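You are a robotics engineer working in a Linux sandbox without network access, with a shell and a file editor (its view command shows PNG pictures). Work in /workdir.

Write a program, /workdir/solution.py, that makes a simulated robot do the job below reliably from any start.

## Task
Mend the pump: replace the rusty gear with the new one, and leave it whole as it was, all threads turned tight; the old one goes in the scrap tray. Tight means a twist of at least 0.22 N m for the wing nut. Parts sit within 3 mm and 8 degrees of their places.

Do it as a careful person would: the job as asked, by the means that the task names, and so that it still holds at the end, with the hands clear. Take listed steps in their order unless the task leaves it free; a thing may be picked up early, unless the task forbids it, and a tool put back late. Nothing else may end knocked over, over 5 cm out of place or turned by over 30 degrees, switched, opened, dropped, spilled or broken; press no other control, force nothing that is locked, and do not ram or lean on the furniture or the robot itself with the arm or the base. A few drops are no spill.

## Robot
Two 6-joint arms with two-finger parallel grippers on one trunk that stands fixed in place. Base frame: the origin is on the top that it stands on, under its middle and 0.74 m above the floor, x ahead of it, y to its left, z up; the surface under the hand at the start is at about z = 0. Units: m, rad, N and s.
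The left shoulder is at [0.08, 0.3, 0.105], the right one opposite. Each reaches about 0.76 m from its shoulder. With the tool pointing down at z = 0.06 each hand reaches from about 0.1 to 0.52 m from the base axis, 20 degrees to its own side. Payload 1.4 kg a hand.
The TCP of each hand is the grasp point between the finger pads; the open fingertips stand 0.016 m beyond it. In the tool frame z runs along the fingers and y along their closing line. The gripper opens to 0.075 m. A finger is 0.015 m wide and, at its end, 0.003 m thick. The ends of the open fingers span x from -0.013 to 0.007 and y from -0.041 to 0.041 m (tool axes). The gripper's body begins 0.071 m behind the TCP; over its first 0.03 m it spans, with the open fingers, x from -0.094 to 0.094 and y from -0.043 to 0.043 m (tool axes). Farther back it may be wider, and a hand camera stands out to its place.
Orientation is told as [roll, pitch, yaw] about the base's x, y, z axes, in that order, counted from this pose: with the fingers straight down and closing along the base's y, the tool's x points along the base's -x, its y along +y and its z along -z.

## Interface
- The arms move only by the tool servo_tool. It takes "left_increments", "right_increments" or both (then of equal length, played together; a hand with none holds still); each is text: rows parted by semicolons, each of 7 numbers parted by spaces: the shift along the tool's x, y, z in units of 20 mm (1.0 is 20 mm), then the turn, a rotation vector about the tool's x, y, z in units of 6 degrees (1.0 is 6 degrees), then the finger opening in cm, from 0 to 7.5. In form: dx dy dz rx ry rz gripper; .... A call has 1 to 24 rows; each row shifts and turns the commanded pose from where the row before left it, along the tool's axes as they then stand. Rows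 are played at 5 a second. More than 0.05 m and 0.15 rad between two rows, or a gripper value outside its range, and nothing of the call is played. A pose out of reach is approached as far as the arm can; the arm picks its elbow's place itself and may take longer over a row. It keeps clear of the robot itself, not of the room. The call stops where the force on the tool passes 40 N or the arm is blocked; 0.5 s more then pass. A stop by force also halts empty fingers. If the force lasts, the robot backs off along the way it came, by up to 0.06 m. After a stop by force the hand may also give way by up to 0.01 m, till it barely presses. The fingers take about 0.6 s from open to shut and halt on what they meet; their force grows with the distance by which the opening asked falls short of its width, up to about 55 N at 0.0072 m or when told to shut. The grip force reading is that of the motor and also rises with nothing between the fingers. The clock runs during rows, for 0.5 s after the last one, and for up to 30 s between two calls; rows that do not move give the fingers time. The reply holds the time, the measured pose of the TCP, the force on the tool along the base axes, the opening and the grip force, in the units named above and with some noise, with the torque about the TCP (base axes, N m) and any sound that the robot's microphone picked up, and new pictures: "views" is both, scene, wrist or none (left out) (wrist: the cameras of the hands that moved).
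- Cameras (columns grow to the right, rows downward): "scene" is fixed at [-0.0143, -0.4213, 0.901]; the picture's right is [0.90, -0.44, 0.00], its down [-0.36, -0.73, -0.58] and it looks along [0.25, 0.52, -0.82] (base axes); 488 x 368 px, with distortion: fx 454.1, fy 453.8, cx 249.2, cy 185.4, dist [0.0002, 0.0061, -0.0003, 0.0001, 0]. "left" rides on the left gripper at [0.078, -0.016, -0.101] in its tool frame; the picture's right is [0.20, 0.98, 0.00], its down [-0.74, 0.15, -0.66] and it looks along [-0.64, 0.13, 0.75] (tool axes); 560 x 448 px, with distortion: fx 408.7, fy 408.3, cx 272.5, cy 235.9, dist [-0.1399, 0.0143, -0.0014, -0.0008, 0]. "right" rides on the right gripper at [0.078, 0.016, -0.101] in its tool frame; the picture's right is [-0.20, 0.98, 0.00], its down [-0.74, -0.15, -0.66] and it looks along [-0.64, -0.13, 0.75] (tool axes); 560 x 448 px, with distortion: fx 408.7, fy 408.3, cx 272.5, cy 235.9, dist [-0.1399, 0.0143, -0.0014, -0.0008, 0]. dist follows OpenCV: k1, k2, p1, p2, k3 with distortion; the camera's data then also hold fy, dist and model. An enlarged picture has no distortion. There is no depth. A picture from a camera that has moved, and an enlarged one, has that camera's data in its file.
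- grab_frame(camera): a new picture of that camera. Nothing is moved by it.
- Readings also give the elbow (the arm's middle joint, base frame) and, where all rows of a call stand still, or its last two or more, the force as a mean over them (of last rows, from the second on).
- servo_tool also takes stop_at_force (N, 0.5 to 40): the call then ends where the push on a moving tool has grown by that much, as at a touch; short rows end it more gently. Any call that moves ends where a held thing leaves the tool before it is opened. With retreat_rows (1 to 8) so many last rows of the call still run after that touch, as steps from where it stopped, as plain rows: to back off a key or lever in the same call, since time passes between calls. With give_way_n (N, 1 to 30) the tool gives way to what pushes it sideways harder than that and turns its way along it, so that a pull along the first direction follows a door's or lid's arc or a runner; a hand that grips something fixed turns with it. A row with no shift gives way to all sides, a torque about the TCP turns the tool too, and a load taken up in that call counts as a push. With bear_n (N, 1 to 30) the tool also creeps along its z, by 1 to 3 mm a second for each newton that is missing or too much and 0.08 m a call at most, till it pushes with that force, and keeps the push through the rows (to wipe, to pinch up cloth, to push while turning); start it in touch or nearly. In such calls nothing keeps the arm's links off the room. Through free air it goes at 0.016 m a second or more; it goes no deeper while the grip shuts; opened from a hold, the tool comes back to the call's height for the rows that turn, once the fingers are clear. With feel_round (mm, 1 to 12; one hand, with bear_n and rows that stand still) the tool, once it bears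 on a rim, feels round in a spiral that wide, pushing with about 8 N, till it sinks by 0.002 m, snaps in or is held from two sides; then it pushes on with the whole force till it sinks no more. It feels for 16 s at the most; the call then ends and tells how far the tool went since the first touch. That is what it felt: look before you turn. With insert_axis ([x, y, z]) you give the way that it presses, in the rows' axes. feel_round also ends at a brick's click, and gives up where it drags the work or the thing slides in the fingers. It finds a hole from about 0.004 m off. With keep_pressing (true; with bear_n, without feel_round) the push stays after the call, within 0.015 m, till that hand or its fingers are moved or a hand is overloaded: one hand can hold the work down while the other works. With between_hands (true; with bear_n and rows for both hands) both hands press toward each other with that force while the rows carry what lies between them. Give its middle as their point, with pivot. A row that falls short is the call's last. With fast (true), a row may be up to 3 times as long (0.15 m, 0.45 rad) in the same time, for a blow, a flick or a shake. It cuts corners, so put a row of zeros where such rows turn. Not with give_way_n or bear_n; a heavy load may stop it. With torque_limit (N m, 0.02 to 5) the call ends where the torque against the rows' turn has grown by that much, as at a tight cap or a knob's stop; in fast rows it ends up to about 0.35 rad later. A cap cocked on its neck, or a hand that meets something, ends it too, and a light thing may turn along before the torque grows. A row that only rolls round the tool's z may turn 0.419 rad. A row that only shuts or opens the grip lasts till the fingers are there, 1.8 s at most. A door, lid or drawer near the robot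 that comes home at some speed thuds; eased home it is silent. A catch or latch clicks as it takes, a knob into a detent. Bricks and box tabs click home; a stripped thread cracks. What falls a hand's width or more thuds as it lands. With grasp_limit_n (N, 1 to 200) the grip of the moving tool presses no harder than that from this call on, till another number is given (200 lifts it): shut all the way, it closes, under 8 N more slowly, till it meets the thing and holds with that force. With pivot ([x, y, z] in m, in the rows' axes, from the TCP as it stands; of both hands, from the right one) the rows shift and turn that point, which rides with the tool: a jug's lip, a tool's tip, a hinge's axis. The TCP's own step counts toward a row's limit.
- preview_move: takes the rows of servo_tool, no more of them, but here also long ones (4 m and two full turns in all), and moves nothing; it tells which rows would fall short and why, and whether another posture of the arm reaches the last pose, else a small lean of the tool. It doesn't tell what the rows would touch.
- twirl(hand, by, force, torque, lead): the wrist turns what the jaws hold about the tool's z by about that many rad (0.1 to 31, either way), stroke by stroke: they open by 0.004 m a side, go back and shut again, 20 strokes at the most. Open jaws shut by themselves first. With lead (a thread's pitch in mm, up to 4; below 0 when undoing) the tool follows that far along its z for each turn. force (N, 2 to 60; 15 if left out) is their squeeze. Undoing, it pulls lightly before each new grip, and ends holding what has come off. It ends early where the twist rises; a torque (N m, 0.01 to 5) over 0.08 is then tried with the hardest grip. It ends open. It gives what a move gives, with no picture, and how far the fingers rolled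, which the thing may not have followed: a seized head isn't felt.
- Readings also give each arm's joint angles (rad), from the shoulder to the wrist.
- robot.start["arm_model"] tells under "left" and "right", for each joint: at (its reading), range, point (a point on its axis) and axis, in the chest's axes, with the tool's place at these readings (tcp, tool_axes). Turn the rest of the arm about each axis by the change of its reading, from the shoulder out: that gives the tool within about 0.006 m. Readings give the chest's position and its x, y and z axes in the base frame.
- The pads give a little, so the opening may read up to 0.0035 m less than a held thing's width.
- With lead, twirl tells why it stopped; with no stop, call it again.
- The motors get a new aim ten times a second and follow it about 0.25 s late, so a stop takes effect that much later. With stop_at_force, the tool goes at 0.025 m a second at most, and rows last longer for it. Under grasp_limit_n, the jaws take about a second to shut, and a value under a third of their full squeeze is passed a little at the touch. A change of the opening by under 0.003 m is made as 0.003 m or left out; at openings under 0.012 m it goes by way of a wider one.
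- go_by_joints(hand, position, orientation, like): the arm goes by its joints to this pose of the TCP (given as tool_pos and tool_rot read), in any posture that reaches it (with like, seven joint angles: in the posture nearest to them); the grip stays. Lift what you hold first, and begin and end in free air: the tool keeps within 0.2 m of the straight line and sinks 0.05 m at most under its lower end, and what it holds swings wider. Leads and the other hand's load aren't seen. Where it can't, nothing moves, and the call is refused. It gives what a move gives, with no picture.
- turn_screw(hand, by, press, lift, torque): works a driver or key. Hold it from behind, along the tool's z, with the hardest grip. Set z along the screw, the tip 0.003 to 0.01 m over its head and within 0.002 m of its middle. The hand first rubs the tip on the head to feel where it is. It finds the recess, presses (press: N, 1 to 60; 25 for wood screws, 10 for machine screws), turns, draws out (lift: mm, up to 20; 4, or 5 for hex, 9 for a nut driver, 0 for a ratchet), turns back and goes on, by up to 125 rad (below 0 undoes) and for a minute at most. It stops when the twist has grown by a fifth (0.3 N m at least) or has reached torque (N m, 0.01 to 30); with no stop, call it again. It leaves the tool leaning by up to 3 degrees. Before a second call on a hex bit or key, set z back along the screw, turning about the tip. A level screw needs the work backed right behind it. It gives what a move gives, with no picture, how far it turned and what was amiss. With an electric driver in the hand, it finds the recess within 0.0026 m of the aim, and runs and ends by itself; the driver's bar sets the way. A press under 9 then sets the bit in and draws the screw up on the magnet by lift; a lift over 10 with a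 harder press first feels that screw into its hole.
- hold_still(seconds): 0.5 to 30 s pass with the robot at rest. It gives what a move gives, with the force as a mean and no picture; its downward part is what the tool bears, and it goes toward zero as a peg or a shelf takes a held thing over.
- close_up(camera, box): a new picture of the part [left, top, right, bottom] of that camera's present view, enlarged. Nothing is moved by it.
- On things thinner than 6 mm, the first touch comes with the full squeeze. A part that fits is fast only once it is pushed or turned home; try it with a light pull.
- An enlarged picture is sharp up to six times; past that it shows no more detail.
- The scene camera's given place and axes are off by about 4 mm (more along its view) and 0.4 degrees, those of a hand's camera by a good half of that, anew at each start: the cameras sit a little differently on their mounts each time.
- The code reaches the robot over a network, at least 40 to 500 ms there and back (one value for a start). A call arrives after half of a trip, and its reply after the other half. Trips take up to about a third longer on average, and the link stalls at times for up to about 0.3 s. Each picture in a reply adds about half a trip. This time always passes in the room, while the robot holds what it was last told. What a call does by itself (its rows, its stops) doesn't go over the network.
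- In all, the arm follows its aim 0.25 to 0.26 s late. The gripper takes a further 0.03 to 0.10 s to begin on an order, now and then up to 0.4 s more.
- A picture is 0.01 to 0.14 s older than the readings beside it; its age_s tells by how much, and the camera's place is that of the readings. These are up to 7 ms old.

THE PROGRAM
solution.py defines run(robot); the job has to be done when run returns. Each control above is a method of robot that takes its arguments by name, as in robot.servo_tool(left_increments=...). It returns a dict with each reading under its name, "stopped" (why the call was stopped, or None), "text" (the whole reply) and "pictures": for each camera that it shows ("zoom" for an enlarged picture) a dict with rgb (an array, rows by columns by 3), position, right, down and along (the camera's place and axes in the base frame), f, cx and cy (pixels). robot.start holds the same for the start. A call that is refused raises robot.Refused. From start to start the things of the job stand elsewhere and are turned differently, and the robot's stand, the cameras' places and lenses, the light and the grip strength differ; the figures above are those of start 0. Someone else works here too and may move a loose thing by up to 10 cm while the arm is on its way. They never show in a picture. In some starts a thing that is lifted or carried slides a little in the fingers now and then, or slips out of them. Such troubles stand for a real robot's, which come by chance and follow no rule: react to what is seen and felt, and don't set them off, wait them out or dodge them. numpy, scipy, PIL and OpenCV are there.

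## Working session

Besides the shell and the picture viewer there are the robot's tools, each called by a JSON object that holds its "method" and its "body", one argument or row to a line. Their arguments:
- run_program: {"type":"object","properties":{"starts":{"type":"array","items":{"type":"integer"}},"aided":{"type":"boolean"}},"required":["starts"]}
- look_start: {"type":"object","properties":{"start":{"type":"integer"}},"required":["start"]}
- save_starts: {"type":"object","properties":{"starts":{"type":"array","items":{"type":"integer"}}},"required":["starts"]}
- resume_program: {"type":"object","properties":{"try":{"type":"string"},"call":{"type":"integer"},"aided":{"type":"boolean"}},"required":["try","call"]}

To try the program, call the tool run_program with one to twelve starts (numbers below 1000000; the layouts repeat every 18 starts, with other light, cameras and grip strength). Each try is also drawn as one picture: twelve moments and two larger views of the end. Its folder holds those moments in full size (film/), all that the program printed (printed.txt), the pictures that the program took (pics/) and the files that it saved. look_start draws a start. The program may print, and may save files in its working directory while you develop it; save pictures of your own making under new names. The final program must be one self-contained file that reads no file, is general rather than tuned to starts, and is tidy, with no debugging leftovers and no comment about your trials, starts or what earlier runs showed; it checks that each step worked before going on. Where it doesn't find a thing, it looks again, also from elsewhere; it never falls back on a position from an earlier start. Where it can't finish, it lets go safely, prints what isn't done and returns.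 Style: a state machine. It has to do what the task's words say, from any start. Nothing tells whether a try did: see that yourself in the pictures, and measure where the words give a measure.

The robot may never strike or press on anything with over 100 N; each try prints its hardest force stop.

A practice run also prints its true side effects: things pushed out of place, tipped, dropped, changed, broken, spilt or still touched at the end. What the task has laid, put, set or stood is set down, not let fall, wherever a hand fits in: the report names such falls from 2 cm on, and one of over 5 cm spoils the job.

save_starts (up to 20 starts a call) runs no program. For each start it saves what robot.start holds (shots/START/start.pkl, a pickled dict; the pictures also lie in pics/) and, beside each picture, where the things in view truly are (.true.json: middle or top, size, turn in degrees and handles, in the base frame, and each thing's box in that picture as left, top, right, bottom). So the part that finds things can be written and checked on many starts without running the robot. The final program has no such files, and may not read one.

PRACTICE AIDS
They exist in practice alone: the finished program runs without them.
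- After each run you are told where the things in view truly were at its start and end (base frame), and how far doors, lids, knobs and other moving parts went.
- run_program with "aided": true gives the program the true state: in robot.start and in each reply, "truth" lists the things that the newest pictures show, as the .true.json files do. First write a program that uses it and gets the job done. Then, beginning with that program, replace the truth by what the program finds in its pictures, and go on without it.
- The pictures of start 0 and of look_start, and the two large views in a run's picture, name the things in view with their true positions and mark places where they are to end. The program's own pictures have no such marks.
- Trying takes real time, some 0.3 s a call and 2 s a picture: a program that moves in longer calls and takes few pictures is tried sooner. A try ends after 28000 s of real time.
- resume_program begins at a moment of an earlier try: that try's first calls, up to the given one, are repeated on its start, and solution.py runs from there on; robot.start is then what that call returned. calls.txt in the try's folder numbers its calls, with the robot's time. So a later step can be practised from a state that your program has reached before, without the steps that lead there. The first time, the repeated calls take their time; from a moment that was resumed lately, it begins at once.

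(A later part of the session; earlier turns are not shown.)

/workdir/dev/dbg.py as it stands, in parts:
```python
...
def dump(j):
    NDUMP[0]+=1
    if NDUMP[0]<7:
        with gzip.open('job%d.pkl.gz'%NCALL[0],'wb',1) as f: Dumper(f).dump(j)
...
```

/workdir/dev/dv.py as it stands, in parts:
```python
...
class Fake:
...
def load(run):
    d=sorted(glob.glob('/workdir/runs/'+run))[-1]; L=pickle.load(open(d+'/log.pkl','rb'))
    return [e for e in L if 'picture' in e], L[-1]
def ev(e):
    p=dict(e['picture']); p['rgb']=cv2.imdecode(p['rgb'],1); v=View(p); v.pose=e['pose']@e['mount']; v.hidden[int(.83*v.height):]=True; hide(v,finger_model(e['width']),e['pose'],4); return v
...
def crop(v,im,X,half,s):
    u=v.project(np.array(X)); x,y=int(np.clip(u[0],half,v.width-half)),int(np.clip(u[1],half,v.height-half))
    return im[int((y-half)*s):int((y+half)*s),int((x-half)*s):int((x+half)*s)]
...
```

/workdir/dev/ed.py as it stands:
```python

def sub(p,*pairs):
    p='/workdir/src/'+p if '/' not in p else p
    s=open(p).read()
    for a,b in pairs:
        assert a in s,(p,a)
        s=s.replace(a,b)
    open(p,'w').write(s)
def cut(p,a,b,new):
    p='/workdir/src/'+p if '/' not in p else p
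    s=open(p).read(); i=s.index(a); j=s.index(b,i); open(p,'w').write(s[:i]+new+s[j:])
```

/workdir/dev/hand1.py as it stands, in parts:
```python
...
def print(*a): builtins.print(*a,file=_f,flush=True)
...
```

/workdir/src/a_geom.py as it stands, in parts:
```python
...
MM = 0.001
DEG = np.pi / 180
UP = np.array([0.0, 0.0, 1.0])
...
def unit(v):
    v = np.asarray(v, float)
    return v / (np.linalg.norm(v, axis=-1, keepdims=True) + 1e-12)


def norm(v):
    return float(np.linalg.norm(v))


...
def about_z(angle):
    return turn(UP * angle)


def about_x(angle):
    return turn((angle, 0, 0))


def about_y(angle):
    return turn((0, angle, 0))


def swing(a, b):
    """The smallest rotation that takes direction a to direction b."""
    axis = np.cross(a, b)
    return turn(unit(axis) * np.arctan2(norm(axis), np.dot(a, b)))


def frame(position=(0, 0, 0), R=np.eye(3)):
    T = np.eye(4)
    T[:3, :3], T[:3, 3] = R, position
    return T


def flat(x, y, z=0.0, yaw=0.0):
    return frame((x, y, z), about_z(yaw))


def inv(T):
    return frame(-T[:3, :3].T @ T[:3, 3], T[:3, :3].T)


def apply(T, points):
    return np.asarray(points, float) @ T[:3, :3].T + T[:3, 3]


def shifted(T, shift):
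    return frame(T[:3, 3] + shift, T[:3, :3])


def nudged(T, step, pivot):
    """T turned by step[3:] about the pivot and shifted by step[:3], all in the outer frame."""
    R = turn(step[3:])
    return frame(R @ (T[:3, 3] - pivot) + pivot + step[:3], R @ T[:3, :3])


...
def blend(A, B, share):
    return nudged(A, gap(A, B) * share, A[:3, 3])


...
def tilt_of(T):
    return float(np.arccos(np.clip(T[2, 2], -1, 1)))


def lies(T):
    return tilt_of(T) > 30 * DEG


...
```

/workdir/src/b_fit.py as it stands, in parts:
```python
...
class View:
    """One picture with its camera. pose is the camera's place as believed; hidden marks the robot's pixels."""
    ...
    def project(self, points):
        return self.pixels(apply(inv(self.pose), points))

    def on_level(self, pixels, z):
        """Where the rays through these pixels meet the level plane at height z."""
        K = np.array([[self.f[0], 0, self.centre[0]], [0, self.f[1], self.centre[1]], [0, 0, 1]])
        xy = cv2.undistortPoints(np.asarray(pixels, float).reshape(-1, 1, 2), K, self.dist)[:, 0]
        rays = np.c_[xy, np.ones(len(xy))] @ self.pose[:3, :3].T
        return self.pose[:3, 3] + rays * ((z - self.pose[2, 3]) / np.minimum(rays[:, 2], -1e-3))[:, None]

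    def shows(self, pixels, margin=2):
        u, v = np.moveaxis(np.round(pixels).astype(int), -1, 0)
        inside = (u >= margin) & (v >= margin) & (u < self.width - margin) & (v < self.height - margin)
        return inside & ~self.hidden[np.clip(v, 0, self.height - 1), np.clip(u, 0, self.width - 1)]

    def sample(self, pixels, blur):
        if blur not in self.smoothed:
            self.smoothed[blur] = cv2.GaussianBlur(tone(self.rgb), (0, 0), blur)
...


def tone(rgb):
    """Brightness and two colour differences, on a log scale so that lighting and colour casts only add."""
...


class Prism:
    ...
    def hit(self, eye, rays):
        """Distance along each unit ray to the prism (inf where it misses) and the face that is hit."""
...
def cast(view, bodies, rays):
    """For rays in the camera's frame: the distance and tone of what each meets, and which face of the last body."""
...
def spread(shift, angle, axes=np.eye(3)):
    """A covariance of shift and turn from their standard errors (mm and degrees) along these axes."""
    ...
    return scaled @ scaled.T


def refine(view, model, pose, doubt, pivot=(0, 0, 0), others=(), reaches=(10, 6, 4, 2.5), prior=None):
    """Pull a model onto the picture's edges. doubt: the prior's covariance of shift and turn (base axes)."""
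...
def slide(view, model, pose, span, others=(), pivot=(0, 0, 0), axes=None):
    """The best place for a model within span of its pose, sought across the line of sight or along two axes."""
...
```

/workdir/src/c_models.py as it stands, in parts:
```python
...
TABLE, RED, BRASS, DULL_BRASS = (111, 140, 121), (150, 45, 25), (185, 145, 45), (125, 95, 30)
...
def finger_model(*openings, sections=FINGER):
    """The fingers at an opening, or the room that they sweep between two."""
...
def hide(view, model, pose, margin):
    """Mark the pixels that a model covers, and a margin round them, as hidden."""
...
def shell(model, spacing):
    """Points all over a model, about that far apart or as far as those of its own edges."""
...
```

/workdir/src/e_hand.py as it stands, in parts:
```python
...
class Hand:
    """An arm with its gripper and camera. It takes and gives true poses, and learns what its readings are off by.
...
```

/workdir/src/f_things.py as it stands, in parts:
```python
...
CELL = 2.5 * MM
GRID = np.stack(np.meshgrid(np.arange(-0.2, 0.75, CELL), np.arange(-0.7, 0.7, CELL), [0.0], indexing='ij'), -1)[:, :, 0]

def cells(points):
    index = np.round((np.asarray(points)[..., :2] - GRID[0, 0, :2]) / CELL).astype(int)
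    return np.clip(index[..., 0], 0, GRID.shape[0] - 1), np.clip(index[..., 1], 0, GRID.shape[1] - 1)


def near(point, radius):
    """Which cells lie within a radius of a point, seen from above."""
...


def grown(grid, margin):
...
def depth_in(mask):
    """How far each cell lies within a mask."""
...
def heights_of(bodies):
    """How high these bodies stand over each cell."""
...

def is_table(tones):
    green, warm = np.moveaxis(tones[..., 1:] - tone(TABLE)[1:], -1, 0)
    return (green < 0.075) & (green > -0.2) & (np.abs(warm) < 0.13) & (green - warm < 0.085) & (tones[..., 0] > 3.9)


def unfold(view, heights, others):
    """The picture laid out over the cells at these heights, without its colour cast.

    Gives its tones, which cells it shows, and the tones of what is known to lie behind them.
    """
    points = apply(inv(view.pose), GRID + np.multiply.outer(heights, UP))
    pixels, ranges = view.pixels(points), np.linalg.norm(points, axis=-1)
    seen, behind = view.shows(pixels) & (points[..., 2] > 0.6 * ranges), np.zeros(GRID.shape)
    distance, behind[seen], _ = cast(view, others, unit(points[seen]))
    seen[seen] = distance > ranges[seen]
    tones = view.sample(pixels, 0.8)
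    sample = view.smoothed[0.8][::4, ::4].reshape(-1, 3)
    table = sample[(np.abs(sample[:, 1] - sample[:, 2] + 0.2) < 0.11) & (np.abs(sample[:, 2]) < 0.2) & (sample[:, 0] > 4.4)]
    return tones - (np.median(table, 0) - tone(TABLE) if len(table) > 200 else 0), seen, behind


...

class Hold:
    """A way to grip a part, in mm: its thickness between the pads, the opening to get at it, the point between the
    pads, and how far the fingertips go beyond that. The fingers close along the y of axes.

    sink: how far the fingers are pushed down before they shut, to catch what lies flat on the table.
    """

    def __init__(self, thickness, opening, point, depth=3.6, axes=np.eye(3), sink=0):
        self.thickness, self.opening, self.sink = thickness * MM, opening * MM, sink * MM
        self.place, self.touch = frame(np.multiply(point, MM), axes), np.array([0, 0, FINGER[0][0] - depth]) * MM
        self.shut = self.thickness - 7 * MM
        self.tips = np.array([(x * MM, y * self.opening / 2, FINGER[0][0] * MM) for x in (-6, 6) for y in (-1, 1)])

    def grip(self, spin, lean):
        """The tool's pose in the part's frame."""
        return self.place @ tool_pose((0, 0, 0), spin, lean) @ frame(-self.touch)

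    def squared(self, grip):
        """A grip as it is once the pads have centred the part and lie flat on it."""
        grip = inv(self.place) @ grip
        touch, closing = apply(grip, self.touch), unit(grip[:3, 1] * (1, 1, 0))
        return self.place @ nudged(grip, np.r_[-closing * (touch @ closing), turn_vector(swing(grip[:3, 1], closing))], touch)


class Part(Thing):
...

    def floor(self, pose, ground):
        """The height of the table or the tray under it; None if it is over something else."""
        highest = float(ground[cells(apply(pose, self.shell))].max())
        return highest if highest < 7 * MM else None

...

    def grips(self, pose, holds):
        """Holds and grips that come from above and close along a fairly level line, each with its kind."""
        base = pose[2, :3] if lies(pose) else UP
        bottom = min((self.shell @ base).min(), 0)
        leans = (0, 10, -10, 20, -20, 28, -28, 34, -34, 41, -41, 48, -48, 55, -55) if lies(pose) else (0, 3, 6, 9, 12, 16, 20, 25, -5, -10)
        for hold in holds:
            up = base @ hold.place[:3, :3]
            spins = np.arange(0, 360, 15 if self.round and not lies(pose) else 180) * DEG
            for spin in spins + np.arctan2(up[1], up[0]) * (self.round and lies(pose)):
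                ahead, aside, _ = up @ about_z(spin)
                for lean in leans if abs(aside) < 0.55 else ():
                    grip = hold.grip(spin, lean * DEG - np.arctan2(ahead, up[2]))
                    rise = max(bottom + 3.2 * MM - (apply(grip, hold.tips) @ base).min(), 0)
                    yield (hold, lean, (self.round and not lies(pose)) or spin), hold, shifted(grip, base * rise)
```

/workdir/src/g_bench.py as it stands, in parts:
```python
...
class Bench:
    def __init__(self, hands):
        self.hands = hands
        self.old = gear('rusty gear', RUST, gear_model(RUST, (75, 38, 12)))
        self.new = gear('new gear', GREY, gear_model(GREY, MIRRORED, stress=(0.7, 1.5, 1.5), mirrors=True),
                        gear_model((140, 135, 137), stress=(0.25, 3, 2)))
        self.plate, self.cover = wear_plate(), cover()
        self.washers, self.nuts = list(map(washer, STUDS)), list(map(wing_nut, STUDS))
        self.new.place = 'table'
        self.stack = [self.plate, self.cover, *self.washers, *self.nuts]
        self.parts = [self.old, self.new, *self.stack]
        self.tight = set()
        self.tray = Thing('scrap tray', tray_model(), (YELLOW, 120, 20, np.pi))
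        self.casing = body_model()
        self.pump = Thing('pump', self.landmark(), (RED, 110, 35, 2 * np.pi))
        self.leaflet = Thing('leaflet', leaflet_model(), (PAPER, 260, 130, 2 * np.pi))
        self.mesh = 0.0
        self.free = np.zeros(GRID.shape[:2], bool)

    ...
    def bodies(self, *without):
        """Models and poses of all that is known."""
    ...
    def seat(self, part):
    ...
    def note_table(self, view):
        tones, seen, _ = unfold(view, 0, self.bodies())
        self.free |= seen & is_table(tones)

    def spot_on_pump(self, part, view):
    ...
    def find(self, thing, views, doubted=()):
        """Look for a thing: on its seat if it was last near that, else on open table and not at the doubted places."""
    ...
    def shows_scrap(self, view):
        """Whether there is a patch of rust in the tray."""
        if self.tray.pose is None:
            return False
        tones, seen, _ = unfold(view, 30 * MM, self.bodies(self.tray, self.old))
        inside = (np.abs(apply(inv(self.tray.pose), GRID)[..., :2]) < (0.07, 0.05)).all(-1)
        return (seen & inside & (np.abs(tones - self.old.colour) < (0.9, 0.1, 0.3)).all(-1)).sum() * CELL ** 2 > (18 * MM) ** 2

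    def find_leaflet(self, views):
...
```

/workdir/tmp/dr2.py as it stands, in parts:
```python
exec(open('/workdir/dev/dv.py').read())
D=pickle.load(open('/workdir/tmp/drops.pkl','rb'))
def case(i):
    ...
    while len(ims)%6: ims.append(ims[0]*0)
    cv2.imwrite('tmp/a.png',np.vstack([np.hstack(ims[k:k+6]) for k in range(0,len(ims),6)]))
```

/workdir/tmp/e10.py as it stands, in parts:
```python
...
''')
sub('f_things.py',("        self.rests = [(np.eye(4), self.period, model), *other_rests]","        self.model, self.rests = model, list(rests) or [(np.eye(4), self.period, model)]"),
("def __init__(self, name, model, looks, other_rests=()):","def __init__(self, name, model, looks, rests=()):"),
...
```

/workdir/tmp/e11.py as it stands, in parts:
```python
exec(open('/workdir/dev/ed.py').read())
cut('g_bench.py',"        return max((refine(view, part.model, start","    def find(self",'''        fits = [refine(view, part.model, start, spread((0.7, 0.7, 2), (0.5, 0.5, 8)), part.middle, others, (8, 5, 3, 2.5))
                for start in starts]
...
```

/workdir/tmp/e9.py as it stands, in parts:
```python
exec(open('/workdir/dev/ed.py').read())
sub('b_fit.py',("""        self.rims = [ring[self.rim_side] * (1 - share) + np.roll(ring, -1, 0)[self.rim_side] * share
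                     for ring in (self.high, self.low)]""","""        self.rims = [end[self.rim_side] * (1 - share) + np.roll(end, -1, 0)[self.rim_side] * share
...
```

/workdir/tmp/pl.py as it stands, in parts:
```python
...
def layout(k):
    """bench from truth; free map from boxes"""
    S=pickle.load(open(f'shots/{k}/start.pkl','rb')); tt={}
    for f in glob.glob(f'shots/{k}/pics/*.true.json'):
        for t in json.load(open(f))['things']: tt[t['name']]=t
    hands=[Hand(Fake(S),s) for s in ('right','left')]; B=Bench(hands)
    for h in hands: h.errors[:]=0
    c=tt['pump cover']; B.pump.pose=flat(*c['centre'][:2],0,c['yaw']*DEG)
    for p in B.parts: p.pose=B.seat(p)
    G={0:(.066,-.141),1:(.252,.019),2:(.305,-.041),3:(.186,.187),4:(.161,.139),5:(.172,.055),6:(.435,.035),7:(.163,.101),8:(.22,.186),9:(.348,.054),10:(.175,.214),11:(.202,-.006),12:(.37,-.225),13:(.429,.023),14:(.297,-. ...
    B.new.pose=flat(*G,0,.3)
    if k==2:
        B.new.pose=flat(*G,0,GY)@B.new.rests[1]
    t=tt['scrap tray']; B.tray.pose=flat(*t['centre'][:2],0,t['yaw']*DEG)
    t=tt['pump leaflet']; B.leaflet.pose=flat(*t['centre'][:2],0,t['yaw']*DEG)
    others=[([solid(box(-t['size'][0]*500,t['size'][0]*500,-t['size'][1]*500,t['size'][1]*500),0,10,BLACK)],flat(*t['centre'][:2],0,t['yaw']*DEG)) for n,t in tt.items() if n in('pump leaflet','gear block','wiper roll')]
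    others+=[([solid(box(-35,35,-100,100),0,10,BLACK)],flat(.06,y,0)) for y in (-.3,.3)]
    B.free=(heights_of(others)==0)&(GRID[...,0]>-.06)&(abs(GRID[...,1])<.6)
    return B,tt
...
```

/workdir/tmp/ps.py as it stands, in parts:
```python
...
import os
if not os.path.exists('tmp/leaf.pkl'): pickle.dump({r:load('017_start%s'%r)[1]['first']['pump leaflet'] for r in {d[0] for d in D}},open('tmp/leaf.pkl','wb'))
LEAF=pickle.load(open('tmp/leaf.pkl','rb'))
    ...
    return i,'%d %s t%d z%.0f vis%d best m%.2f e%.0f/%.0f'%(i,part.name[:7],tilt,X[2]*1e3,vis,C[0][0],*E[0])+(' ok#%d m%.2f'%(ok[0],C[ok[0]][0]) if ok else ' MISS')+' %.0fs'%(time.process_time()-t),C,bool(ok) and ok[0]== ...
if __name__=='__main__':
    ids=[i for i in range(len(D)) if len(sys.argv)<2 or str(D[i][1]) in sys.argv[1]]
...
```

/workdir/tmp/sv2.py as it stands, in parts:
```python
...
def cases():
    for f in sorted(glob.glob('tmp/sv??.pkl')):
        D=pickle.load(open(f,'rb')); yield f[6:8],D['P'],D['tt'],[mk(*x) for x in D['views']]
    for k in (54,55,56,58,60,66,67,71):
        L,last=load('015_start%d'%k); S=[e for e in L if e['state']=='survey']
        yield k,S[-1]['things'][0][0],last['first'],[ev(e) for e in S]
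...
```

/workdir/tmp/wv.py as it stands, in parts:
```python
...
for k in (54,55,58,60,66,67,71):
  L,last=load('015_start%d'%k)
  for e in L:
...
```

```bash
cd /workdir && export OMP_NUM_THREADS=1 && python3 - <<'EOF'
exec(open('dev/ed.py').read())
sub('b_fit.py',("""    def on_level(self, pixels, z):
        \"\"\"Where the rays through these pixels meet the level plane at height z.\"\"\"
        K = np.array([[self.f[0], 0, self.centre[0]], [0, self.f[1], self.centre[1]], [0, 0, 1]])
        xy = cv2.undistortPoints(np.asarray(pixels, float).reshape(-1, 1, 2), K, self.dist)[:, 0]
        rays = np.c_[xy, np.ones(len(xy))] @ self.pose[:3, :3].T
        return self.pose[:3, 3] + rays * ((z - self.pose[2, 3]) / np.minimum(rays[:, 2], -1e-3))[:, None]
""","""    def rays(self, pixels):
        \"\"\"The unit rays through pixels, in the camera's own frame.\"\"\"
        xy = cv2.undistortPoints(((pixels - self.centre) / self.f).reshape(-1, 1, 2), np.eye(3), self.dist)[:, 0]
        return unit(np.c_[xy, np.ones(len(xy))])
"""))
cut('f_things.py','def unfold(','class Hold:','''class Scan:
    """A picture at half size and without its colour cast, beside the distance and tones of what is known to be there."""

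    def __init__(self, view, others):
        pixels = np.stack(np.meshgrid(np.arange(0, view.width, 2), np.arange(0, view.height, 2)), -1)
        distance, known, _ = cast(view, others, view.rays(pixels))
        self.view, self.tones, self.known = view, view.sample(pixels, 0.8), known.reshape(len(pixels), -1, 3)
        self.distance = distance.reshape(len(pixels), -1) * view.shows(pixels)
        bright, green, warm = np.moveaxis(self.tones, -1, 0)
        table = self.tones[(np.abs(green - warm + 0.2) < 0.11) & (np.abs(warm) < 0.2) & (bright > 4.4)]
        self.tones -= np.median(table, 0) - tone(TABLE) if len(table) > 800 else 0
        bright, green, warm = np.moveaxis(self.tones - tone(TABLE), -1, 0)
        self.table = (green < 0.075) & (green > -0.2) & (np.abs(warm) < 0.13) & (green - warm < 0.085) & (bright > -1.1)

    def clues(self, colour):
        """For each pixel: from 1 where it has this colour and that is unexplained, to -1 where it has not."""
        unlike, unexplained = ((((self.tones - other) / (np.abs(other) * (0, 0.3, 0.3) + (0.8, 0.15, 0.15))) ** 2).sum(-1)
                               for other in (colour, self.known))
        return np.clip(np.minimum(unexplained, 2.2) * ~(self.table & np.isinf(self.distance)) - unlike, -1, 1)

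    def read(self, layer, points):
        """What a layer of values for the pixels holds where these points show; 0 where they are hidden."""
        points = apply(inv(self.view.pose), points)
        u, v = np.moveaxis(np.round(self.view.pixels(points) / 2).astype(int), -1, 0)
        index = np.clip(v, 0, len(layer) - 1), np.clip(u, 0, layer.shape[1] - 1)
        return layer[index] * (np.linalg.norm(points, axis=-1) < self.distance[index] + 3 * MM)


class Thing:
    """Something to be found in pictures. Its pose is None while it is not known where it is.

    looks: its colour from above, the size and height of that patch in mm, and the turn after which it looks alike.
    tumbles: the turns that lead to other ways in which it can rest.
    """

    def __init__(self, name, model, looks, tumbles=()):
        colour, size, level, self.period = looks
        self.name, self.model, self.colour, self.size, self.level = name, model, tone(colour), size * MM, level * MM
        self.shell = shell(model, 5 * MM)
        self.middle = (self.shell.min(0) + self.shell.max(0)) / 2
        self.rests = [np.eye(4), *map(self.standing, tumbles)]
        self.pose = self.last_pose = None

    def model_at(self, pose):
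        return self.model

    def lose(self):
        self.last_pose, self.pose = self.pose, None

    def standing(self, R):
        """The pose in which, turned so, it touches the table with its middle over the origin."""
        return frame(-(R @ self.middle) * (1, 1, 0) - UP * (self.shell @ R[2]).min(), R)

    def rest_at(self, pose):
        """Which of its rests a pose is most like."""
        return int(np.argmax([rest[2, :3] @ pose[2, :3] for rest in self.rests]))

    def resting(self, pose, floor=0.0):
        """The pose like this one in which it rests on a level floor."""
        rest = self.rests[self.rest_at(pose)]
        level = frame(UP * (floor + rest[2, 3]), swing(pose[:3, :3] @ rest[2, :3], UP) @ pose[:3, :3])
        return shifted(level, (apply(pose, self.middle) - apply(level, self.middle)) * (1, 1, 0))

    def shown_by(self, fit):
        return fit.score > 0.34 and fit.evidence > 14 and fit.edges >= 25 + min(self.size / MM * 0.85, 102)

    def spot(self, view, pose, others, span, turns=(0.0,), doubt=spread((6, 6, 1.5), (0.8, 0.8, 8))):
        """Fit it within span of this pose, and turned about the vertical by about one of the turns."""
        model, centre = self.model_at(pose), apply(pose, self.middle)
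        tries = [slide(view, model, nudged(pose, np.r_[0, 0, 0, UP * angle], centre), span, others, self.middle, np.eye(3)[:2])
                 for angle in turns]
        fits = [refine(view, model, start, doubt, self.middle, others, (8, 5, 3, 2.5))
                for start, _ in sorted(tries, key=lambda found: -found[1])[:2]]
        return max(fits, key=lambda fit: fit.score + fit.holds + self.shown_by(fit))

    def leads(self, scans, ground, likely, most=8):
        """Views and places where its colour shows in a patch of its size, the most telling first."""
        leads = []
        for scan in scans:
            like = scan.read(np.maximum(scan.clues(self.colour), 0), GRID + np.multiply.outer(ground + self.level, UP))
            like = cv2.resize(like.astype(np.float32), None, fx=0.5, fy=0.5, interpolation=cv2.INTER_AREA)
            close, wide = (cv2.GaussianBlur(like, (0, 0), share * self.size / CELL) for share in (0.15, 0.4))
            patches = cv2.resize(close - 2 * wide, ground.shape[::-1]) * likely
            for _ in range(most):
                peak = np.unravel_index(np.argmax(patches), patches.shape)
                leads.append((patches[peak], scan.view, GRID[peak] + UP * ground[peak]))
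                patches[near(GRID[peak], 0.8 * self.size)] = 0
        return [(view, place) for strength, view, place in sorted(leads, key=lambda lead: -lead[0])[:most] if strength > 0.01]

    def follow(self, view, place, others, **options):
        """Fits for each of its rests near the place of a lead."""
        for rest in self.rests:
            period = 2 * np.pi if lies(rest) else max(self.period, DEG)
            turns = np.arange(0, period - 1e-6, (18 if self.size < 30 * MM else 12) * DEG)
            pose = shifted(rest, place - apply(rest, self.middle) * (1, 1, 0))
            yield Thing.spot(self, view, pose, others, 0.3 * self.size + 8 * MM, turns, **options)

    def seek(self, views, others, likely=1.0, **options):
        """Its pose as these views show it, or None. The place that most edges speak for wins."""
        fits, best = [], None
        for view, place in self.leads([Scan(view, others) for view in views], heights_of(others), likely):
            fits += filter(self.shown_by, self.follow(view, place, others, **options))
            best = max(fits, key=lambda fit: fit.evidence + self.backing(fit, fits), default=None)
            if best and best.score > 0.42 and self.backing(best, fits) > 60:
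                break
        return best and best.pose

    def backing(self, fit, fits):
        """The evidence of all those fits that agree with this one."""
        return sum(other.evidence for other in fits
                   if norm((other.pose - fit.pose)[:3, 3]) < 12 * MM and norm((other.pose - fit.pose)[:3, 2]) < 0.3)


''')
sub('g_bench.py',("""        tones, seen, _ = unfold(view, 0, self.bodies())
        self.free |= seen & is_table(tones)
""","""        scan = Scan(view, self.bodies())
        self.free |= scan.read(scan.table, GRID)
"""),("""        tones, seen, _ = unfold(view, 30 * MM, self.bodies(self.tray, self.old))
        inside = (np.abs(apply(inv(self.tray.pose), GRID)[..., :2]) < (0.07, 0.05)).all(-1)
        return (seen & inside & (np.abs(tones - self.old.colour) < (0.9, 0.1, 0.3)).all(-1)).sum() * CELL ** 2 > (18 * MM) ** 2
""","""        scan = Scan(view, self.bodies(self.tray, self.old))
        rusty = (np.abs(scan.tones - self.old.colour) < (0.9, 0.1, 0.3)).all(-1)
        inside = (np.abs(apply(inv(self.tray.pose), GRID)[..., :2]) < (0.07, 0.05)).all(-1)
        return scan.read(rusty, GRID[inside] + UP * 30 * MM).sum() * CELL ** 2 > (18 * MM) ** 2
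"""))
s=open('src/f_things.py').read(); i=s.index('def is_table'); j=s.index('class Scan'); open('src/f_things.py','w').write(s[:i]+s[j:])
EOF
grep -n "on_level\|is_table\|unfold" src/*.py dev/dbg.py; python3 -c "
exec(open('dev/dv.py').read()); print(tone(TABLE))"; (python3 tmp/sv2.py 0 > tmp/o1.txt 2>&1 & python3 tmp/sv2.py 1 > tmp/o2.txt 2>&1; wait); cut -c1-230 tmp/o1.txt tmp/o2.txt
```

```text
[ 5.0018 -0.174   0.0206]
Still running in the background as job /tmp/bash_jobs.1000/91a47ada5ccb (pid 7793).
```

```bash
cd /workdir; sleep 20; cut -c1-200 tmp/o1.txt tmp/o2.txt; uptime; ps aux --sort=-%cpu | head -5 | cut -c1-150
```

```text
/workdir/src/f_things.py:49: RuntimeWarning: invalid value encountered in multiply
  self.distance = distance.reshape(len(pixels), -1) * view.shows(pixels)
36 257L 37.8s 0.27/183:262L 0.28/136:251L 0.35/172:265L 0.35/183:266L 0.34/167:262L 0.32/181:259L 0.36/209:275L 0.38/207:273L 0.28/192:265L 0.27/197:260L 0.31/171:262L 0.38/156:260L 0.36/161:262L 0.26
39 NONE 22.8s 0.25/202:385L 0.25/84:422L 0.27/167:403L || 
42 211L 31.8s 0.26/163:204L 0.34/87:125L 0.30/107:124L 0.45/77:215L 0.39/99:212L 0.31/173:200L 0.34/148:202L 0.33/125:202L 0.35/147:198L 0.37/176:211L 0.30/184:226L 0.34/207:144L 0.33/196:147L 0.32/17
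45 582L 34.0s 0.29/155:147L 0.32/185:155L 0.33/204:156L 0.34/202:548L 0.38/193:582L 0.36/188:583L 0.26/112:219 || FALSE 0.29/155:147L 0.32/185:155L 0.33/204:156L 0.34/202:548L 0.38/193:582L 0.36/188:5
49 NONE 31.6s 0.30/153:272L 0.29/121:164L 0.29/159:161L 0.29/186:169L 0.31/180:168L 0.31/195:1 0.27/183:24L 0.27/287:22L 0.32/195:24L 0.25/65:423L 0.27/81:420L 0.32/125:158L 0.30/120:166L 0.29/116:163
51 NONE 32.1s 0.32/125:326L 0.29/114:329L 0.31/141:324L 0.29/152:328L 0.27/172:329L 0.38/73:426L 0.33/93:419L 0.30/91:204L 0.31/97:223L 0.25/114:199L 0.26/172:328L || 0.32/125:326L 0.29/114:329L 0.31/
54 259L 32.7s 0.32/164:264L 0.33/166:262L 0.35/186:262L 0.29/136:255L 0.31/135:253L 0.28/194:256L 0.38/202:276L 0.39/204:274L 0.33/217:263L 0.42/231:259L 0.37/167:264L 0.25/190:257L 0.26/198:245L 0.35
56 7L 26.6s 0.28/176:25L 0.31/199:10L 0.44/197:7L 0.28/220:31L 0.33/183:27L 0.55/38:36L 0.56/67:34L 0.28/192:27L || FALSE 0.33/183:27L 0.55/38:36L 0.56/67:34L
/workdir/src/f_things.py:49: RuntimeWarning: invalid value encountered in multiply
  self.distance = distance.reshape(len(pixels), -1) * view.shows(pixels)
38 6L 17.6s 0.27/117:212L 0.36/103:323L 0.30/100:320L 0.41/121:316L 0.36/124:229L 0.36/127:231L 0.27/194:219L 0.34/207:219L 0.35/173:231L 0.27/175:25L 0.33/195:8L 0.46/200:6L 0.36/129:312L 0.31/162:30
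41 374L 26.0s 0.35/121:379L 0.31/117:377L 0.37/147:375L 0.31/108:384L 0.28/128:385L 0.37/123:384L 0.26/88:448L 0.26/117:250L 0.42/109:376L 0.50/98:374L 0.44/128:371L || FALSE 0.35/121:379L 0.31/117:37
44 NONE 34.6s 0.25/208:380L 0.26/204:382L 0.29/198:389L 0.29/189:388L 0.30/195:420L 0.29/187:420L 0.26/173:396L 0.26/179:407L 0.36/100:313L 0.26/121:326L 0.27/122:327L 0.35/78:305L 0.43/61:301L || 0.2
48 NONE 23.9s 0.28/122:309L 0.34/197:205L 0.32/187:213L 0.32/179:224L || 0.28/122:309L 0.34/197:205L 0.32/187:213L 0.32/179:224L
50 1 14.9s 0.38/105:2 0.38/90:26L 0.43/93:14L 0.57/103:23L 0.27/118:209L 0.29/122:211L 0.34/123:209L 0.36/108:197L 0.41/55:26L 0.47/74:23L 0.57/64:19L 0.45/195:1 0.34/241:35L 0.34/229:20L 0.46/222:1 |
53 157L 32.2s 0.27/185:156L 0.27/181:164L 0.30/195:159L 0.25/187:158L 0.25/163:158L 0.30/168:150L 0.29/170:149L 0.33/180:157L 0.28/186:158L 0.29/222:156L 0.26/201:155L 0.38/136:157L || FALSE 0.30/195:
55 194L 28.8s 0.35/95:324L 0.29/118:333L 0.35/124:178L 0.29/135:167L 0.35/109:177L 0.27/156:191L 0.29/173:188L 0.30/128:180L 0.29/143:174L 0.42/108:194L 0.30/64:252L 0.25/84:247L 0.35/91:248L 0.39/61:
58 329L 30.8s 0.27/143:315L 0.26/150:307L 0.29/193:315L 0.35/138:329L 0.28/194:346L 0.31/141:333L 0.29/92:371L 0.39/68:376L 0.38/72:366L || FALSE 0.29/193:315L 0.35/138:329L 0.31/141:333L 0.29/92:371L
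66 2 31.0s 0.30/100:44L 0.27/103:50L 0.31/91:49L 0.47/103:2 || 0.30/100:44L 0.31/91:49L 0.33/92:85L 0.36/67:83L
 05:58:48 up  6:25,  0 users,  load average: 2.02, 1.93, 1.66
USER       PID %CPU %MEM    VSZ   RSS TTY      STAT START   TIME COMMAND
root      1407  0.8  0.0      0     0 ?        I    00:02   2:55 [kdamond.0]
```

```bash
cd /workdir && export OMP_NUM_THREADS=1 && kill -- -$(cat /tmp/bash_jobs.1000/91a47ada5ccb/pid); python3 - <<'EOF'
exec(open('dev/ed.py').read())
sub('f_things.py',("""        self.distance = distance.reshape(len(pixels), -1) * view.shows(pixels)
""","""        self.distance = np.where(view.shows(pixels), distance.reshape(len(pixels), -1), 0)
"""),("""(np.abs(other) * (0, 0.3, 0.3) + (0.8, 0.15, 0.15))""","""(np.abs(other) * (0, 0.3, 0.3) + (0.75, 0.18, 0.18))"""),
("""        return np.clip(np.minimum(unexplained, 2.2) * ~(self.table & np.isinf(self.distance)) - unlike, -1, 1)
""","""        unexplained = np.where(np.isinf(self.distance), np.where(self.table, -1, np.inf), unexplained - unlike)
        return np.clip(2 * np.exp(-unlike / 3) - 1, None, np.maximum(unexplained, -1))
"""))
EOF
cat > tmp/sv3.py <<'EOF'
exec(open('/workdir/dev/dv.py').read())
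from multiprocessing import Pool
def mk(p,pose,mount,w):
    v=View(p); v.pose=pose@mount; v.hidden[int(.83*v.height):]=True; hide(v,finger_model(w),pose,4); return v
KEYS=sorted(glob.glob('tmp/sv??.pkl'))+['015_start%d'%k for k in (54,55,56,58,60,66,67,71)]+['017_start%d'%k for k in (100,101,102,103,104,105,106,107,108,109,111,112)]
def scase(key):
    if key.startswith('tmp'):
        D=pickle.load(open(key,'rb')); P,tt,views=D['P'],D['tt'],[mk(*x) for x in D['views']]
    else:
        L,last=load(key); S=[e for e in L if e['state']=='survey']; P,tt,views=S[-1]['things'][0][0],last['first'],[ev(e) for e in S]
    B=Bench([Hand(Fake(_START),s) for s in ('right','left')]); B.pump.pose=P
    for v in views: B.note_table(v)
    for p in (B.old,*B.stack): p.pose=B.seat(p)
    t=tt['pump leaflet']; B.leaflet.pose=flat(*t['centre'][:2],0,t['yaw']*DEG)
    off=(P[:3,3]-tt['pump cover']['centre'])[:2]
    return B,views,np.array(tt['new gear']['centre'])[:2]+off,np.array(tt['scrap tray']['centre'])[:2]+off
def one(key):
    B,views,true,tray=scase(key); t=time.process_time(); ok=B.find(B.tray,views); out='%s tray %s'%(key[-7:],'%.0f'%(norm(B.tray.pose[:2,3]-tray)*1e3) if ok else 'NONE')
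    th=B.new
    if 'leads' in sys.argv:
        others=B.bodies(th); likely=0.15+0.85*(depth_in(grown(B.free,15*MM)>0)>15*MM)
        return out+' '+' '.join('%.0f'%(norm(p[:2]-true)*1e3) for v,p in th.leads([Scan(v,others) for v in views],heights_of(others),likely))
    ok=B.find(th,views); return out+' gear %s %.0fs'%('%.0f t%.0f'%(norm(apply(th.pose,th.middle)[:2]-true)*1e3,tilt_of(th.pose)/DEG) if ok else 'NONE',time.process_time()-t)
if __name__=='__main__':
    with Pool(2) as p:
        for x in p.imap(one,KEYS): print(x,flush=True)
EOF
time python3 tmp/sv3.py leads
```

```text
v36.pkl tray 8 5 5 225 160 689 370 242 81
v38.pkl tray 4 13 19 10 20 6 16 343 9
v39.pkl tray 9 8 5 2 5 5 422 421 560
v41.pkl tray 13 4 4 2 4 6 359 3 450
v42.pkl tray 3 5 7 4 3 7 5 358 2
v44.pkl tray 4 3 6 3 6 3 10 569 136
v45.pkl tray 3 8 6 3 3 6 5 3 5
v48.pkl tray 5 3 1 1 8 8 5 6 527
v49.pkl tray 3 3 3 5 9 3 417 3 8
v50.pkl tray 4 5 5 3 291 7 188 7 1
v51.pkl tray 4 4 159 3 1 457 450 286 434
v53.pkl tray 6 7 5 7 5 402 4 5 466
start54 tray 9 31 16 224 163 378 433 331 262
start55 tray 13 4 6 6 2 243 367 27 4
start56 tray 3 12 56 8 8 13 29 8 356
start58 tray 16 6 6 47 7 16 13 504 50
start60 tray 5 8 7 7 4 5 218 8 186
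start66 tray 16 12 59 62 134 19 6 6 4
start67 tray 5 15 5 3 2 34 5 399 191
start71 tray 4 79 5 7 5 53 5 4 409
tart100 tray 5 10 7 4 7 63 5 367 10
tart101 tray 21 6 4 34 36 470 39 379 2
tart102 tray 16 9 137 15 7 7 7 58 63
tart103 tray 16 7 5 188 5 5 25 6 409
tart104 tray 4 6 4 2 4 4 7 294 6
tart105 tray 9 391 22 288 31 147 428 290 18
tart106 tray 26 6 272 19 462 281 44 122 36
tart107 tray 4 76 2 5 54 5 406 7 6
tart108 tray 9 29 15 222 375 161 433 73 316
tart109 tray 1 5 5 7 4 32 4 1 375
tart111 tray 4 73 9 4 6 6 460 343 594
tart112 tray 3 5 3 5 53 13 8 504 54
real	4m17.414s
user	7m14.582s
sys	0m44.271s
```

```bash
cd /workdir && export OMP_NUM_THREADS=1 && python3 - <<'EOF'
exec(open('dev/ed.py').read())
cut('f_things.py','    def floor(self, pose, ground):','    def grips(self','''    @functools.cached_property
    def silhouettes(self):
        """For each of SIGHTS, points from its middle that are spread evenly over its silhouette, and that one's area."""
        ticks, step = np.linspace(*np.array([-1, 1]) * np.linalg.norm(self.shell - self.middle, axis=1).max(), 56, retstep=True)
        fan, points, areas = unit(np.stack(np.meshgrid(ticks, ticks, [1.0]), -1).reshape(-1, 3)), [], []
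        for sight in SIGHTS:
            rays = fan @ swing(UP, sight).T
            distance = np.min([prism.hit(self.middle - sight, rays)[0] for prism in self.model], 0)
            hits = np.random.default_rng(0).permutation(np.flatnonzero(distance < np.inf))
            points.append((rays * np.minimum(distance, 2)[:, None] - sight)[np.resize(hits, 90)])
            areas.append(len(hits) * step ** 2)
        return np.array(points), np.array(areas)

    def sunk(self, ground, middles, turns):
        """How deep points all over it lie in the ground, for many places of its middle and turns."""
        points = (self.shell[::len(self.shell) // 150 + 1] - self.middle) @ turns.transpose(0, 2, 1) + middles[:, None]
        return ground[cells(points)] - points[..., 2]

    def merits(self, clues, ground, middles, turns):
        """How well its silhouettes cover the clues, less for sinking into the ground or floating over it."""
        (points, areas), sunk = self.silhouettes, self.sunk(ground, middles, turns)
        merits = -np.clip((sunk - 1.5 * MM) / (6 * MM), 0, 1).mean(1) - np.clip(-(sunk.max(1) + MM) / (25 * MM), 0, 1)
        for scan, layer in clues:
            ways = middles - scan.view.pose[:3, 3]
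            sights = ((ways[:, None] @ turns)[:, 0] @ SIGHTS.T).argmax(1)
            shares = scan.read(layer, points[sights] @ turns.transpose(0, 2, 1) + middles[:, None]).mean(1)
            merits += shares * areas[sights] / areas.mean() * 0.25 ** 2 / np.maximum((ways ** 2).sum(1), 0.15 ** 2)
        return merits

    def guesses(self, clues, ground, place):
        """Poses near a place, at any slant, that match the clues: random ones, improved by ever smaller random steps."""
        dice = np.random.default_rng(0)
        turns = Rotation.random(900, random_state=dice).as_matrix()
        turns[::2] = [about_z(dice.uniform(0, 2 * np.pi)) @ self.rests[i % len(self.rests)][:3, :3] for i in range(450)]
        middles = place + dice.normal(size=(900, 3)) * (0.15 * self.size + 3 * MM)
        middles[:, 2] += np.percentile(self.sunk(ground, middles, turns), 90, axis=1)
        brood = 1
        for count, size in zip(np.geomspace(50, 3, 16).astype(int), np.r_[np.geomspace(1, 0.15, 15), 0]):
            merits = self.merits(clues, ground, middles, turns).reshape(-1, brood)
            best = (merits.argmax(1) + brood * np.arange(len(merits)))[np.argsort(-merits.max(1))[:count]]
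            brood = 24 if size else 1
            steps = dice.normal(size=(count * brood, 6)) * np.tile(np.linspace(0, size, brood), count)[:, None]
            middles = middles[best].repeat(brood, 0) + steps[:, :3] * (0.08 * self.size + 3 * MM)
            turns = Rotation.from_rotvec(0.4 * steps[:, 3:]).as_matrix() @ turns[best].repeat(brood, 0)
        flips = [np.eye(3), about_x(np.pi), about_y(np.pi), about_z(np.pi)][:1 + (len(self.rests) > 2) + 2 * (self.period > 4)]
        return [frame(middle - R @ flip @ self.middle, R @ flip) for middle, R in zip(middles, turns) for flip in flips]

    def level(self, pose):
        return max(rest[2, :3] @ pose[2, :3] for rest in self.rests) > np.cos(4 * DEG)

    def landed(self, pose, ground):
        """The pose like this one in which it rests level on the ground."""
        floors = ground[cells(apply(pose, self.shell))]
        return self.resting(pose, float(np.percentile(floors, 70)))

    def spot(self, view, pose, others, span, turns=(0.0,)):
        """What rests level is fitted on its floor, unless the look is too grazing to tell how far off it is."""
        model = self.model_at(pose)
        if self.is_level(pose) and (span > 12 * MM or unit(apply(pose, self.middle) - view.pose[:3, 3])[2] < -0.5):
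            fit = super().spot(view, pose, others, span, turns)
            fit.pose = self.resting(fit.pose, (pose - self.resting(pose))[2, 3])
            return fit
        start, _ = slide(view, model, pose, span, others, self.middle)
        return refine(view, model, start, spread(2, (0.8, 0.8, 4) if self.is_level(pose) else 5), self.middle, others, (8, 5, 3, 2.5))

    def confirm(self, pose, views, others):
        """Fit it in these views one after the other; gives the pose and what edges speak for it in all."""
        for _ in range(2):
            fits = []
            for view in views:
                fits.append(self.spot(view, pose, others, 4 * MM))
                pose = blend(pose, fits[-1].pose, np.clip(fits[-1].edges / 120, 0, 1) * (fits[-1].score > 0.2))
        return pose, fits

'''.replace('def level(','def is_level('))
sub('f_things.py',("""

def cells(points):""","""
SIGHTS = np.array([about_z(137.5 * DEG * i) @ (np.sqrt(1 - z * z), 0, z) for i, z in enumerate(np.linspace(0.996, -0.996, 240))])


def cells(points):"""))
EOF
cat > tmp/ca.py <<'EOF'
exec(open("/workdir/tmp/dr2.py").read().rsplit("if __name__",1)[0])
from multiprocessing import Pool
LEAF=pickle.load(open('tmp/leaf.pkl','rb'))
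def err(part,k,pose,X,tilt):
    e=(apply(pose,part.middle)-X)*1e3; te=tilt_of(pose)/DEG; return norm(e),min(abs(te-tilt),abs(180-te-tilt) if k in(2,4,5) else 999)
def prep(i,known):
    B,part,vs,drop=case(i); t=LEAF[D[i][0]]; B.leaflet.pose=flat(*t['centre'][:2],0,t['yaw']*DEG)
    for k,p in known.items():
        if k!=D[i][1] and B.parts[k].place=='table': B.parts[k].pose=p
    return B,part,vs,drop
def candidates(part,views,others,likely):
    scans=[Scan(v,others) for v in views]; ground=heights_of(others); clues=[(s,s.clues(part.colour)) for s in scans]; places=[]; out=[]
    for n,(view,place) in enumerate(part.leads(scans,ground,likely)):
        if any(norm((place-q)[:2])<.25*part.size for q in places): continue
        places.append(place)
        starts=[('f',part.landed(f.pose,ground)) for f in part.follow(view,place,others) if f.score>.22]
        for g in part.guesses(clues,ground,place): starts+=[('g',g),('l',part.landed(g,ground))]
        done=[]
        for kind,s in starts:
            m0=part.merits(clues,ground,apply(s,[part.middle]),s[None,:3,:3])[0]
            if m0<-.5 or any(part.is_level(s)==part.is_level(d) and np.abs(apply(s,part.shell[::40])-apply(d,part.shell[::40])).max()<3*MM for d in done): continue
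            done.append(s); pose,fits=part.confirm(s,views,others)
            out.append(dict(lead=len(places)-1,kind=kind,start=s,pose=pose,fits=[(f.score,f.edges) for f in fits],m0=m0,m=part.merits(clues,ground,apply(pose,[part.middle]),pose[None,:3,:3])[0],level=part.is_level(pose),rest=part.rest_at(pose)))
        if len(places)>=4: break
    return out
def onerun(r):
    known={}; res=[]
    for i in [i for i in range(len(D)) if D[i][0]==r]:
        B,part,vs,(X,tilt,yaw)=prep(i,known); t=time.process_time()
        if not sum(bool(v.shows(v.project(X),12)) for v in vs) or X[2]<0: continue
        C=candidates(part,vs,B.bodies(part),.15+near(part.last_pose[:3,3],.13))
        for c in C: c['err']=err(part,D[i][1],c['pose'],X,tilt)
        ok=[c for c in C if c['err'][0]<9 and c['err'][1]<12]
        if ok: known[D[i][1]]=max(ok,key=lambda c:sum((s-.25)*n for s,n in c['fits']))['pose']
        res.append(dict(i=i,k=D[i][1],name=part.name,tilt=tilt,X=X,C=C,t=time.process_time()-t,known=dict(known)))
    return res
if __name__=='__main__':
    with Pool(2) as p: R=sum(p.map(onerun,sorted({d[0] for d in D}),1),[])
    pickle.dump(R,open('tmp/ca.pkl','wb')); print(len(R),np.mean([r['t'] for r in R]))
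EOF
time python3 tmp/ca.py
```

```text
Still running in the background as job /tmp/bash_jobs.1000/b944801e5a31 (pid 7864).
```

```bash
cd /workdir && cat /tmp/bash_jobs.1000/b944801e5a31/std*; cat > tmp/rk.py <<'EOF'
import pickle,numpy as np,itertools,sys
R=pickle.load(open('tmp/ca.pkl','rb'))
def good(c): return c['err'][0]<9 and c['err'][1]<12
def val(c,a,b,lv,up,base=.25):
    s=np.array(c['fits']); return (np.maximum(s[:,0]-base+lv*c['level']+up*(c['level'] and c['rest']==0),-b)*s[:,1]).sum()+a*c['m']
print('recall',sum(any(map(good,r['C'])) for r in R),'of',len(R), 'cands',np.mean([len(r['C']) for r in R]))
res=[]
for p in itertools.product((0,10,20,40,80),(0.05,.3),(0,.04,.08),(0,.04),(.25,.32)):
    res.append((sum(good(max(r['C'],key=lambda c:val(c,*p))) for r in R if r['C']),p))
res.sort(reverse=True); print(res[:8]); p=res[0][1]
def d(c): return '%s%d v%.0f m%.1f %s e%.0f/%.0f'%(c['kind'],c['lead'],val(c,*p),c['m'],' '.join('%.2f/%d'%f for f in c['fits']),*c['err'])
for r in sorted(R,key=lambda r:r['k']):
    C=sorted(r['C'],key=lambda c:-val(c,*p)); G=[c for c in C if good(c)]
    if not C or not good(C[0]): print(r['i'],r['name'][:7],'t%d z%.0f'%(r['tilt'],r['X'][2]*1e3),d(C[0]) if C else '','||',d(G[0]) if G else 'MISS')
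print(sorted(round(val(max(r['C'],key=lambda c:val(c,*p)),*p)) for r in R if r['C'] and good(max(r['C'],key=lambda c:val(c,*p)))))
EOF
python3 tmp/rk.py
```

```text
real	22m51.642s
user	41m16.534s
sys	0m8.145s
82 30.145451534524398
recall 78 of 82 cands 37.31707317073171
[(76, (80, 0.3, 0.08, 0, 0.32)), (75, (80, 0.3, 0.08, 0, 0.25)), (75, (80, 0.05, 0.08, 0, 0.32)), (75, (80, 0.05, 0.08, 0, 0.25)), (75, (40, 0.3, 0.08, 0, 0.32)), (75, (40, 0.3, 0.08, 0, 0.25)), (75, (40, 0.05, 0.08, 0, 0.25)), (74, (80, 0.3, 0.08, 0.04, 0.32))]
81 cover t172 z15 g0 v39 m0.4 0.44/298 0.43/384 0.19/541 e20/64 || MISS
17 washer t0 z14 l0 v-16 m-0.2 0.31/155 0.20/148 0.21/130 e11/90 || MISS
31 washer t0 z14 g3 v39 m0.3 0.31/154 0.00/0 0.43/157 e123/73 || f1 v-7 m-0.1 0.06/36 0.29/216 0.00/0 e1/0
1 wing nu t118 z7 g0 v81 m0.7 0.00/0 0.51/142 0.00/0 e2/18 || f0 v77 m0.5 0.00/0 0.48/146 0.00/0 e1/0
45 wing nu t0 z10 g0 v-55 m-0.4 0.30/99 0.00/0 0.14/100 e271/94 || MISS
53 wing nu t35 z13 f1 v42 m0.3 0.22/132 0.00/0 0.61/64 e89/55 || MISS
[40, 52, 70, 70, 70, 74, 93, 94, 98, 98, 100, 103, 108, 113, 122, 124, 125, 133, 133, 135, 138, 141, 144, 144, 151, 156, 157, 162, 163, 166, 174, 175, 185, 186, 194, 205, 205, 213, 218, 218, 220, 225, 228, 229, 232, 235, 238, 248, 256, 256, 258, 264, 268, 273, 279, 281, 304, 307, 328, 341, 347, 378, 395, 410, 435, 449, 452, 487, 494, 540, 543, 565, 585, 650, 671, 701]
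```

```bash
cd /workdir && cat > tmp/z.py <<'EOF'
exec(open("/workdir/tmp/dr2.py").read().rsplit("if __name__",1)[0])
ims=[]
for i in map(int,sys.argv[1:]):
    B,part,vs,(X,tilt,yaw)=case(i)
    for v in vs:
        h=150 if i==81 else 60; s=120/h
        im=cv2.resize(((v.rgb[:,:,::-1]/255.)**.7*255).astype(np.uint8),None,fx=s,fy=s,interpolation=cv2.INTER_CUBIC); im=cv2.resize(crop(v,im,X,h,s),(240,240)); cv2.putText(im,'%d t%d'%(i,tilt),(5,20),0,.6,(255,255,255),2); ims.append(im)
while len(ims)%6: ims.append(ims[0]*0)
cv2.imwrite('tmp/a.png',np.vstack([np.hstack(ims[k:k+6]) for k in range(0,len(ims),6)]))
EOF
python3 tmp/z.py 81 17 31 47 45 53
```

```text
(no output)
```

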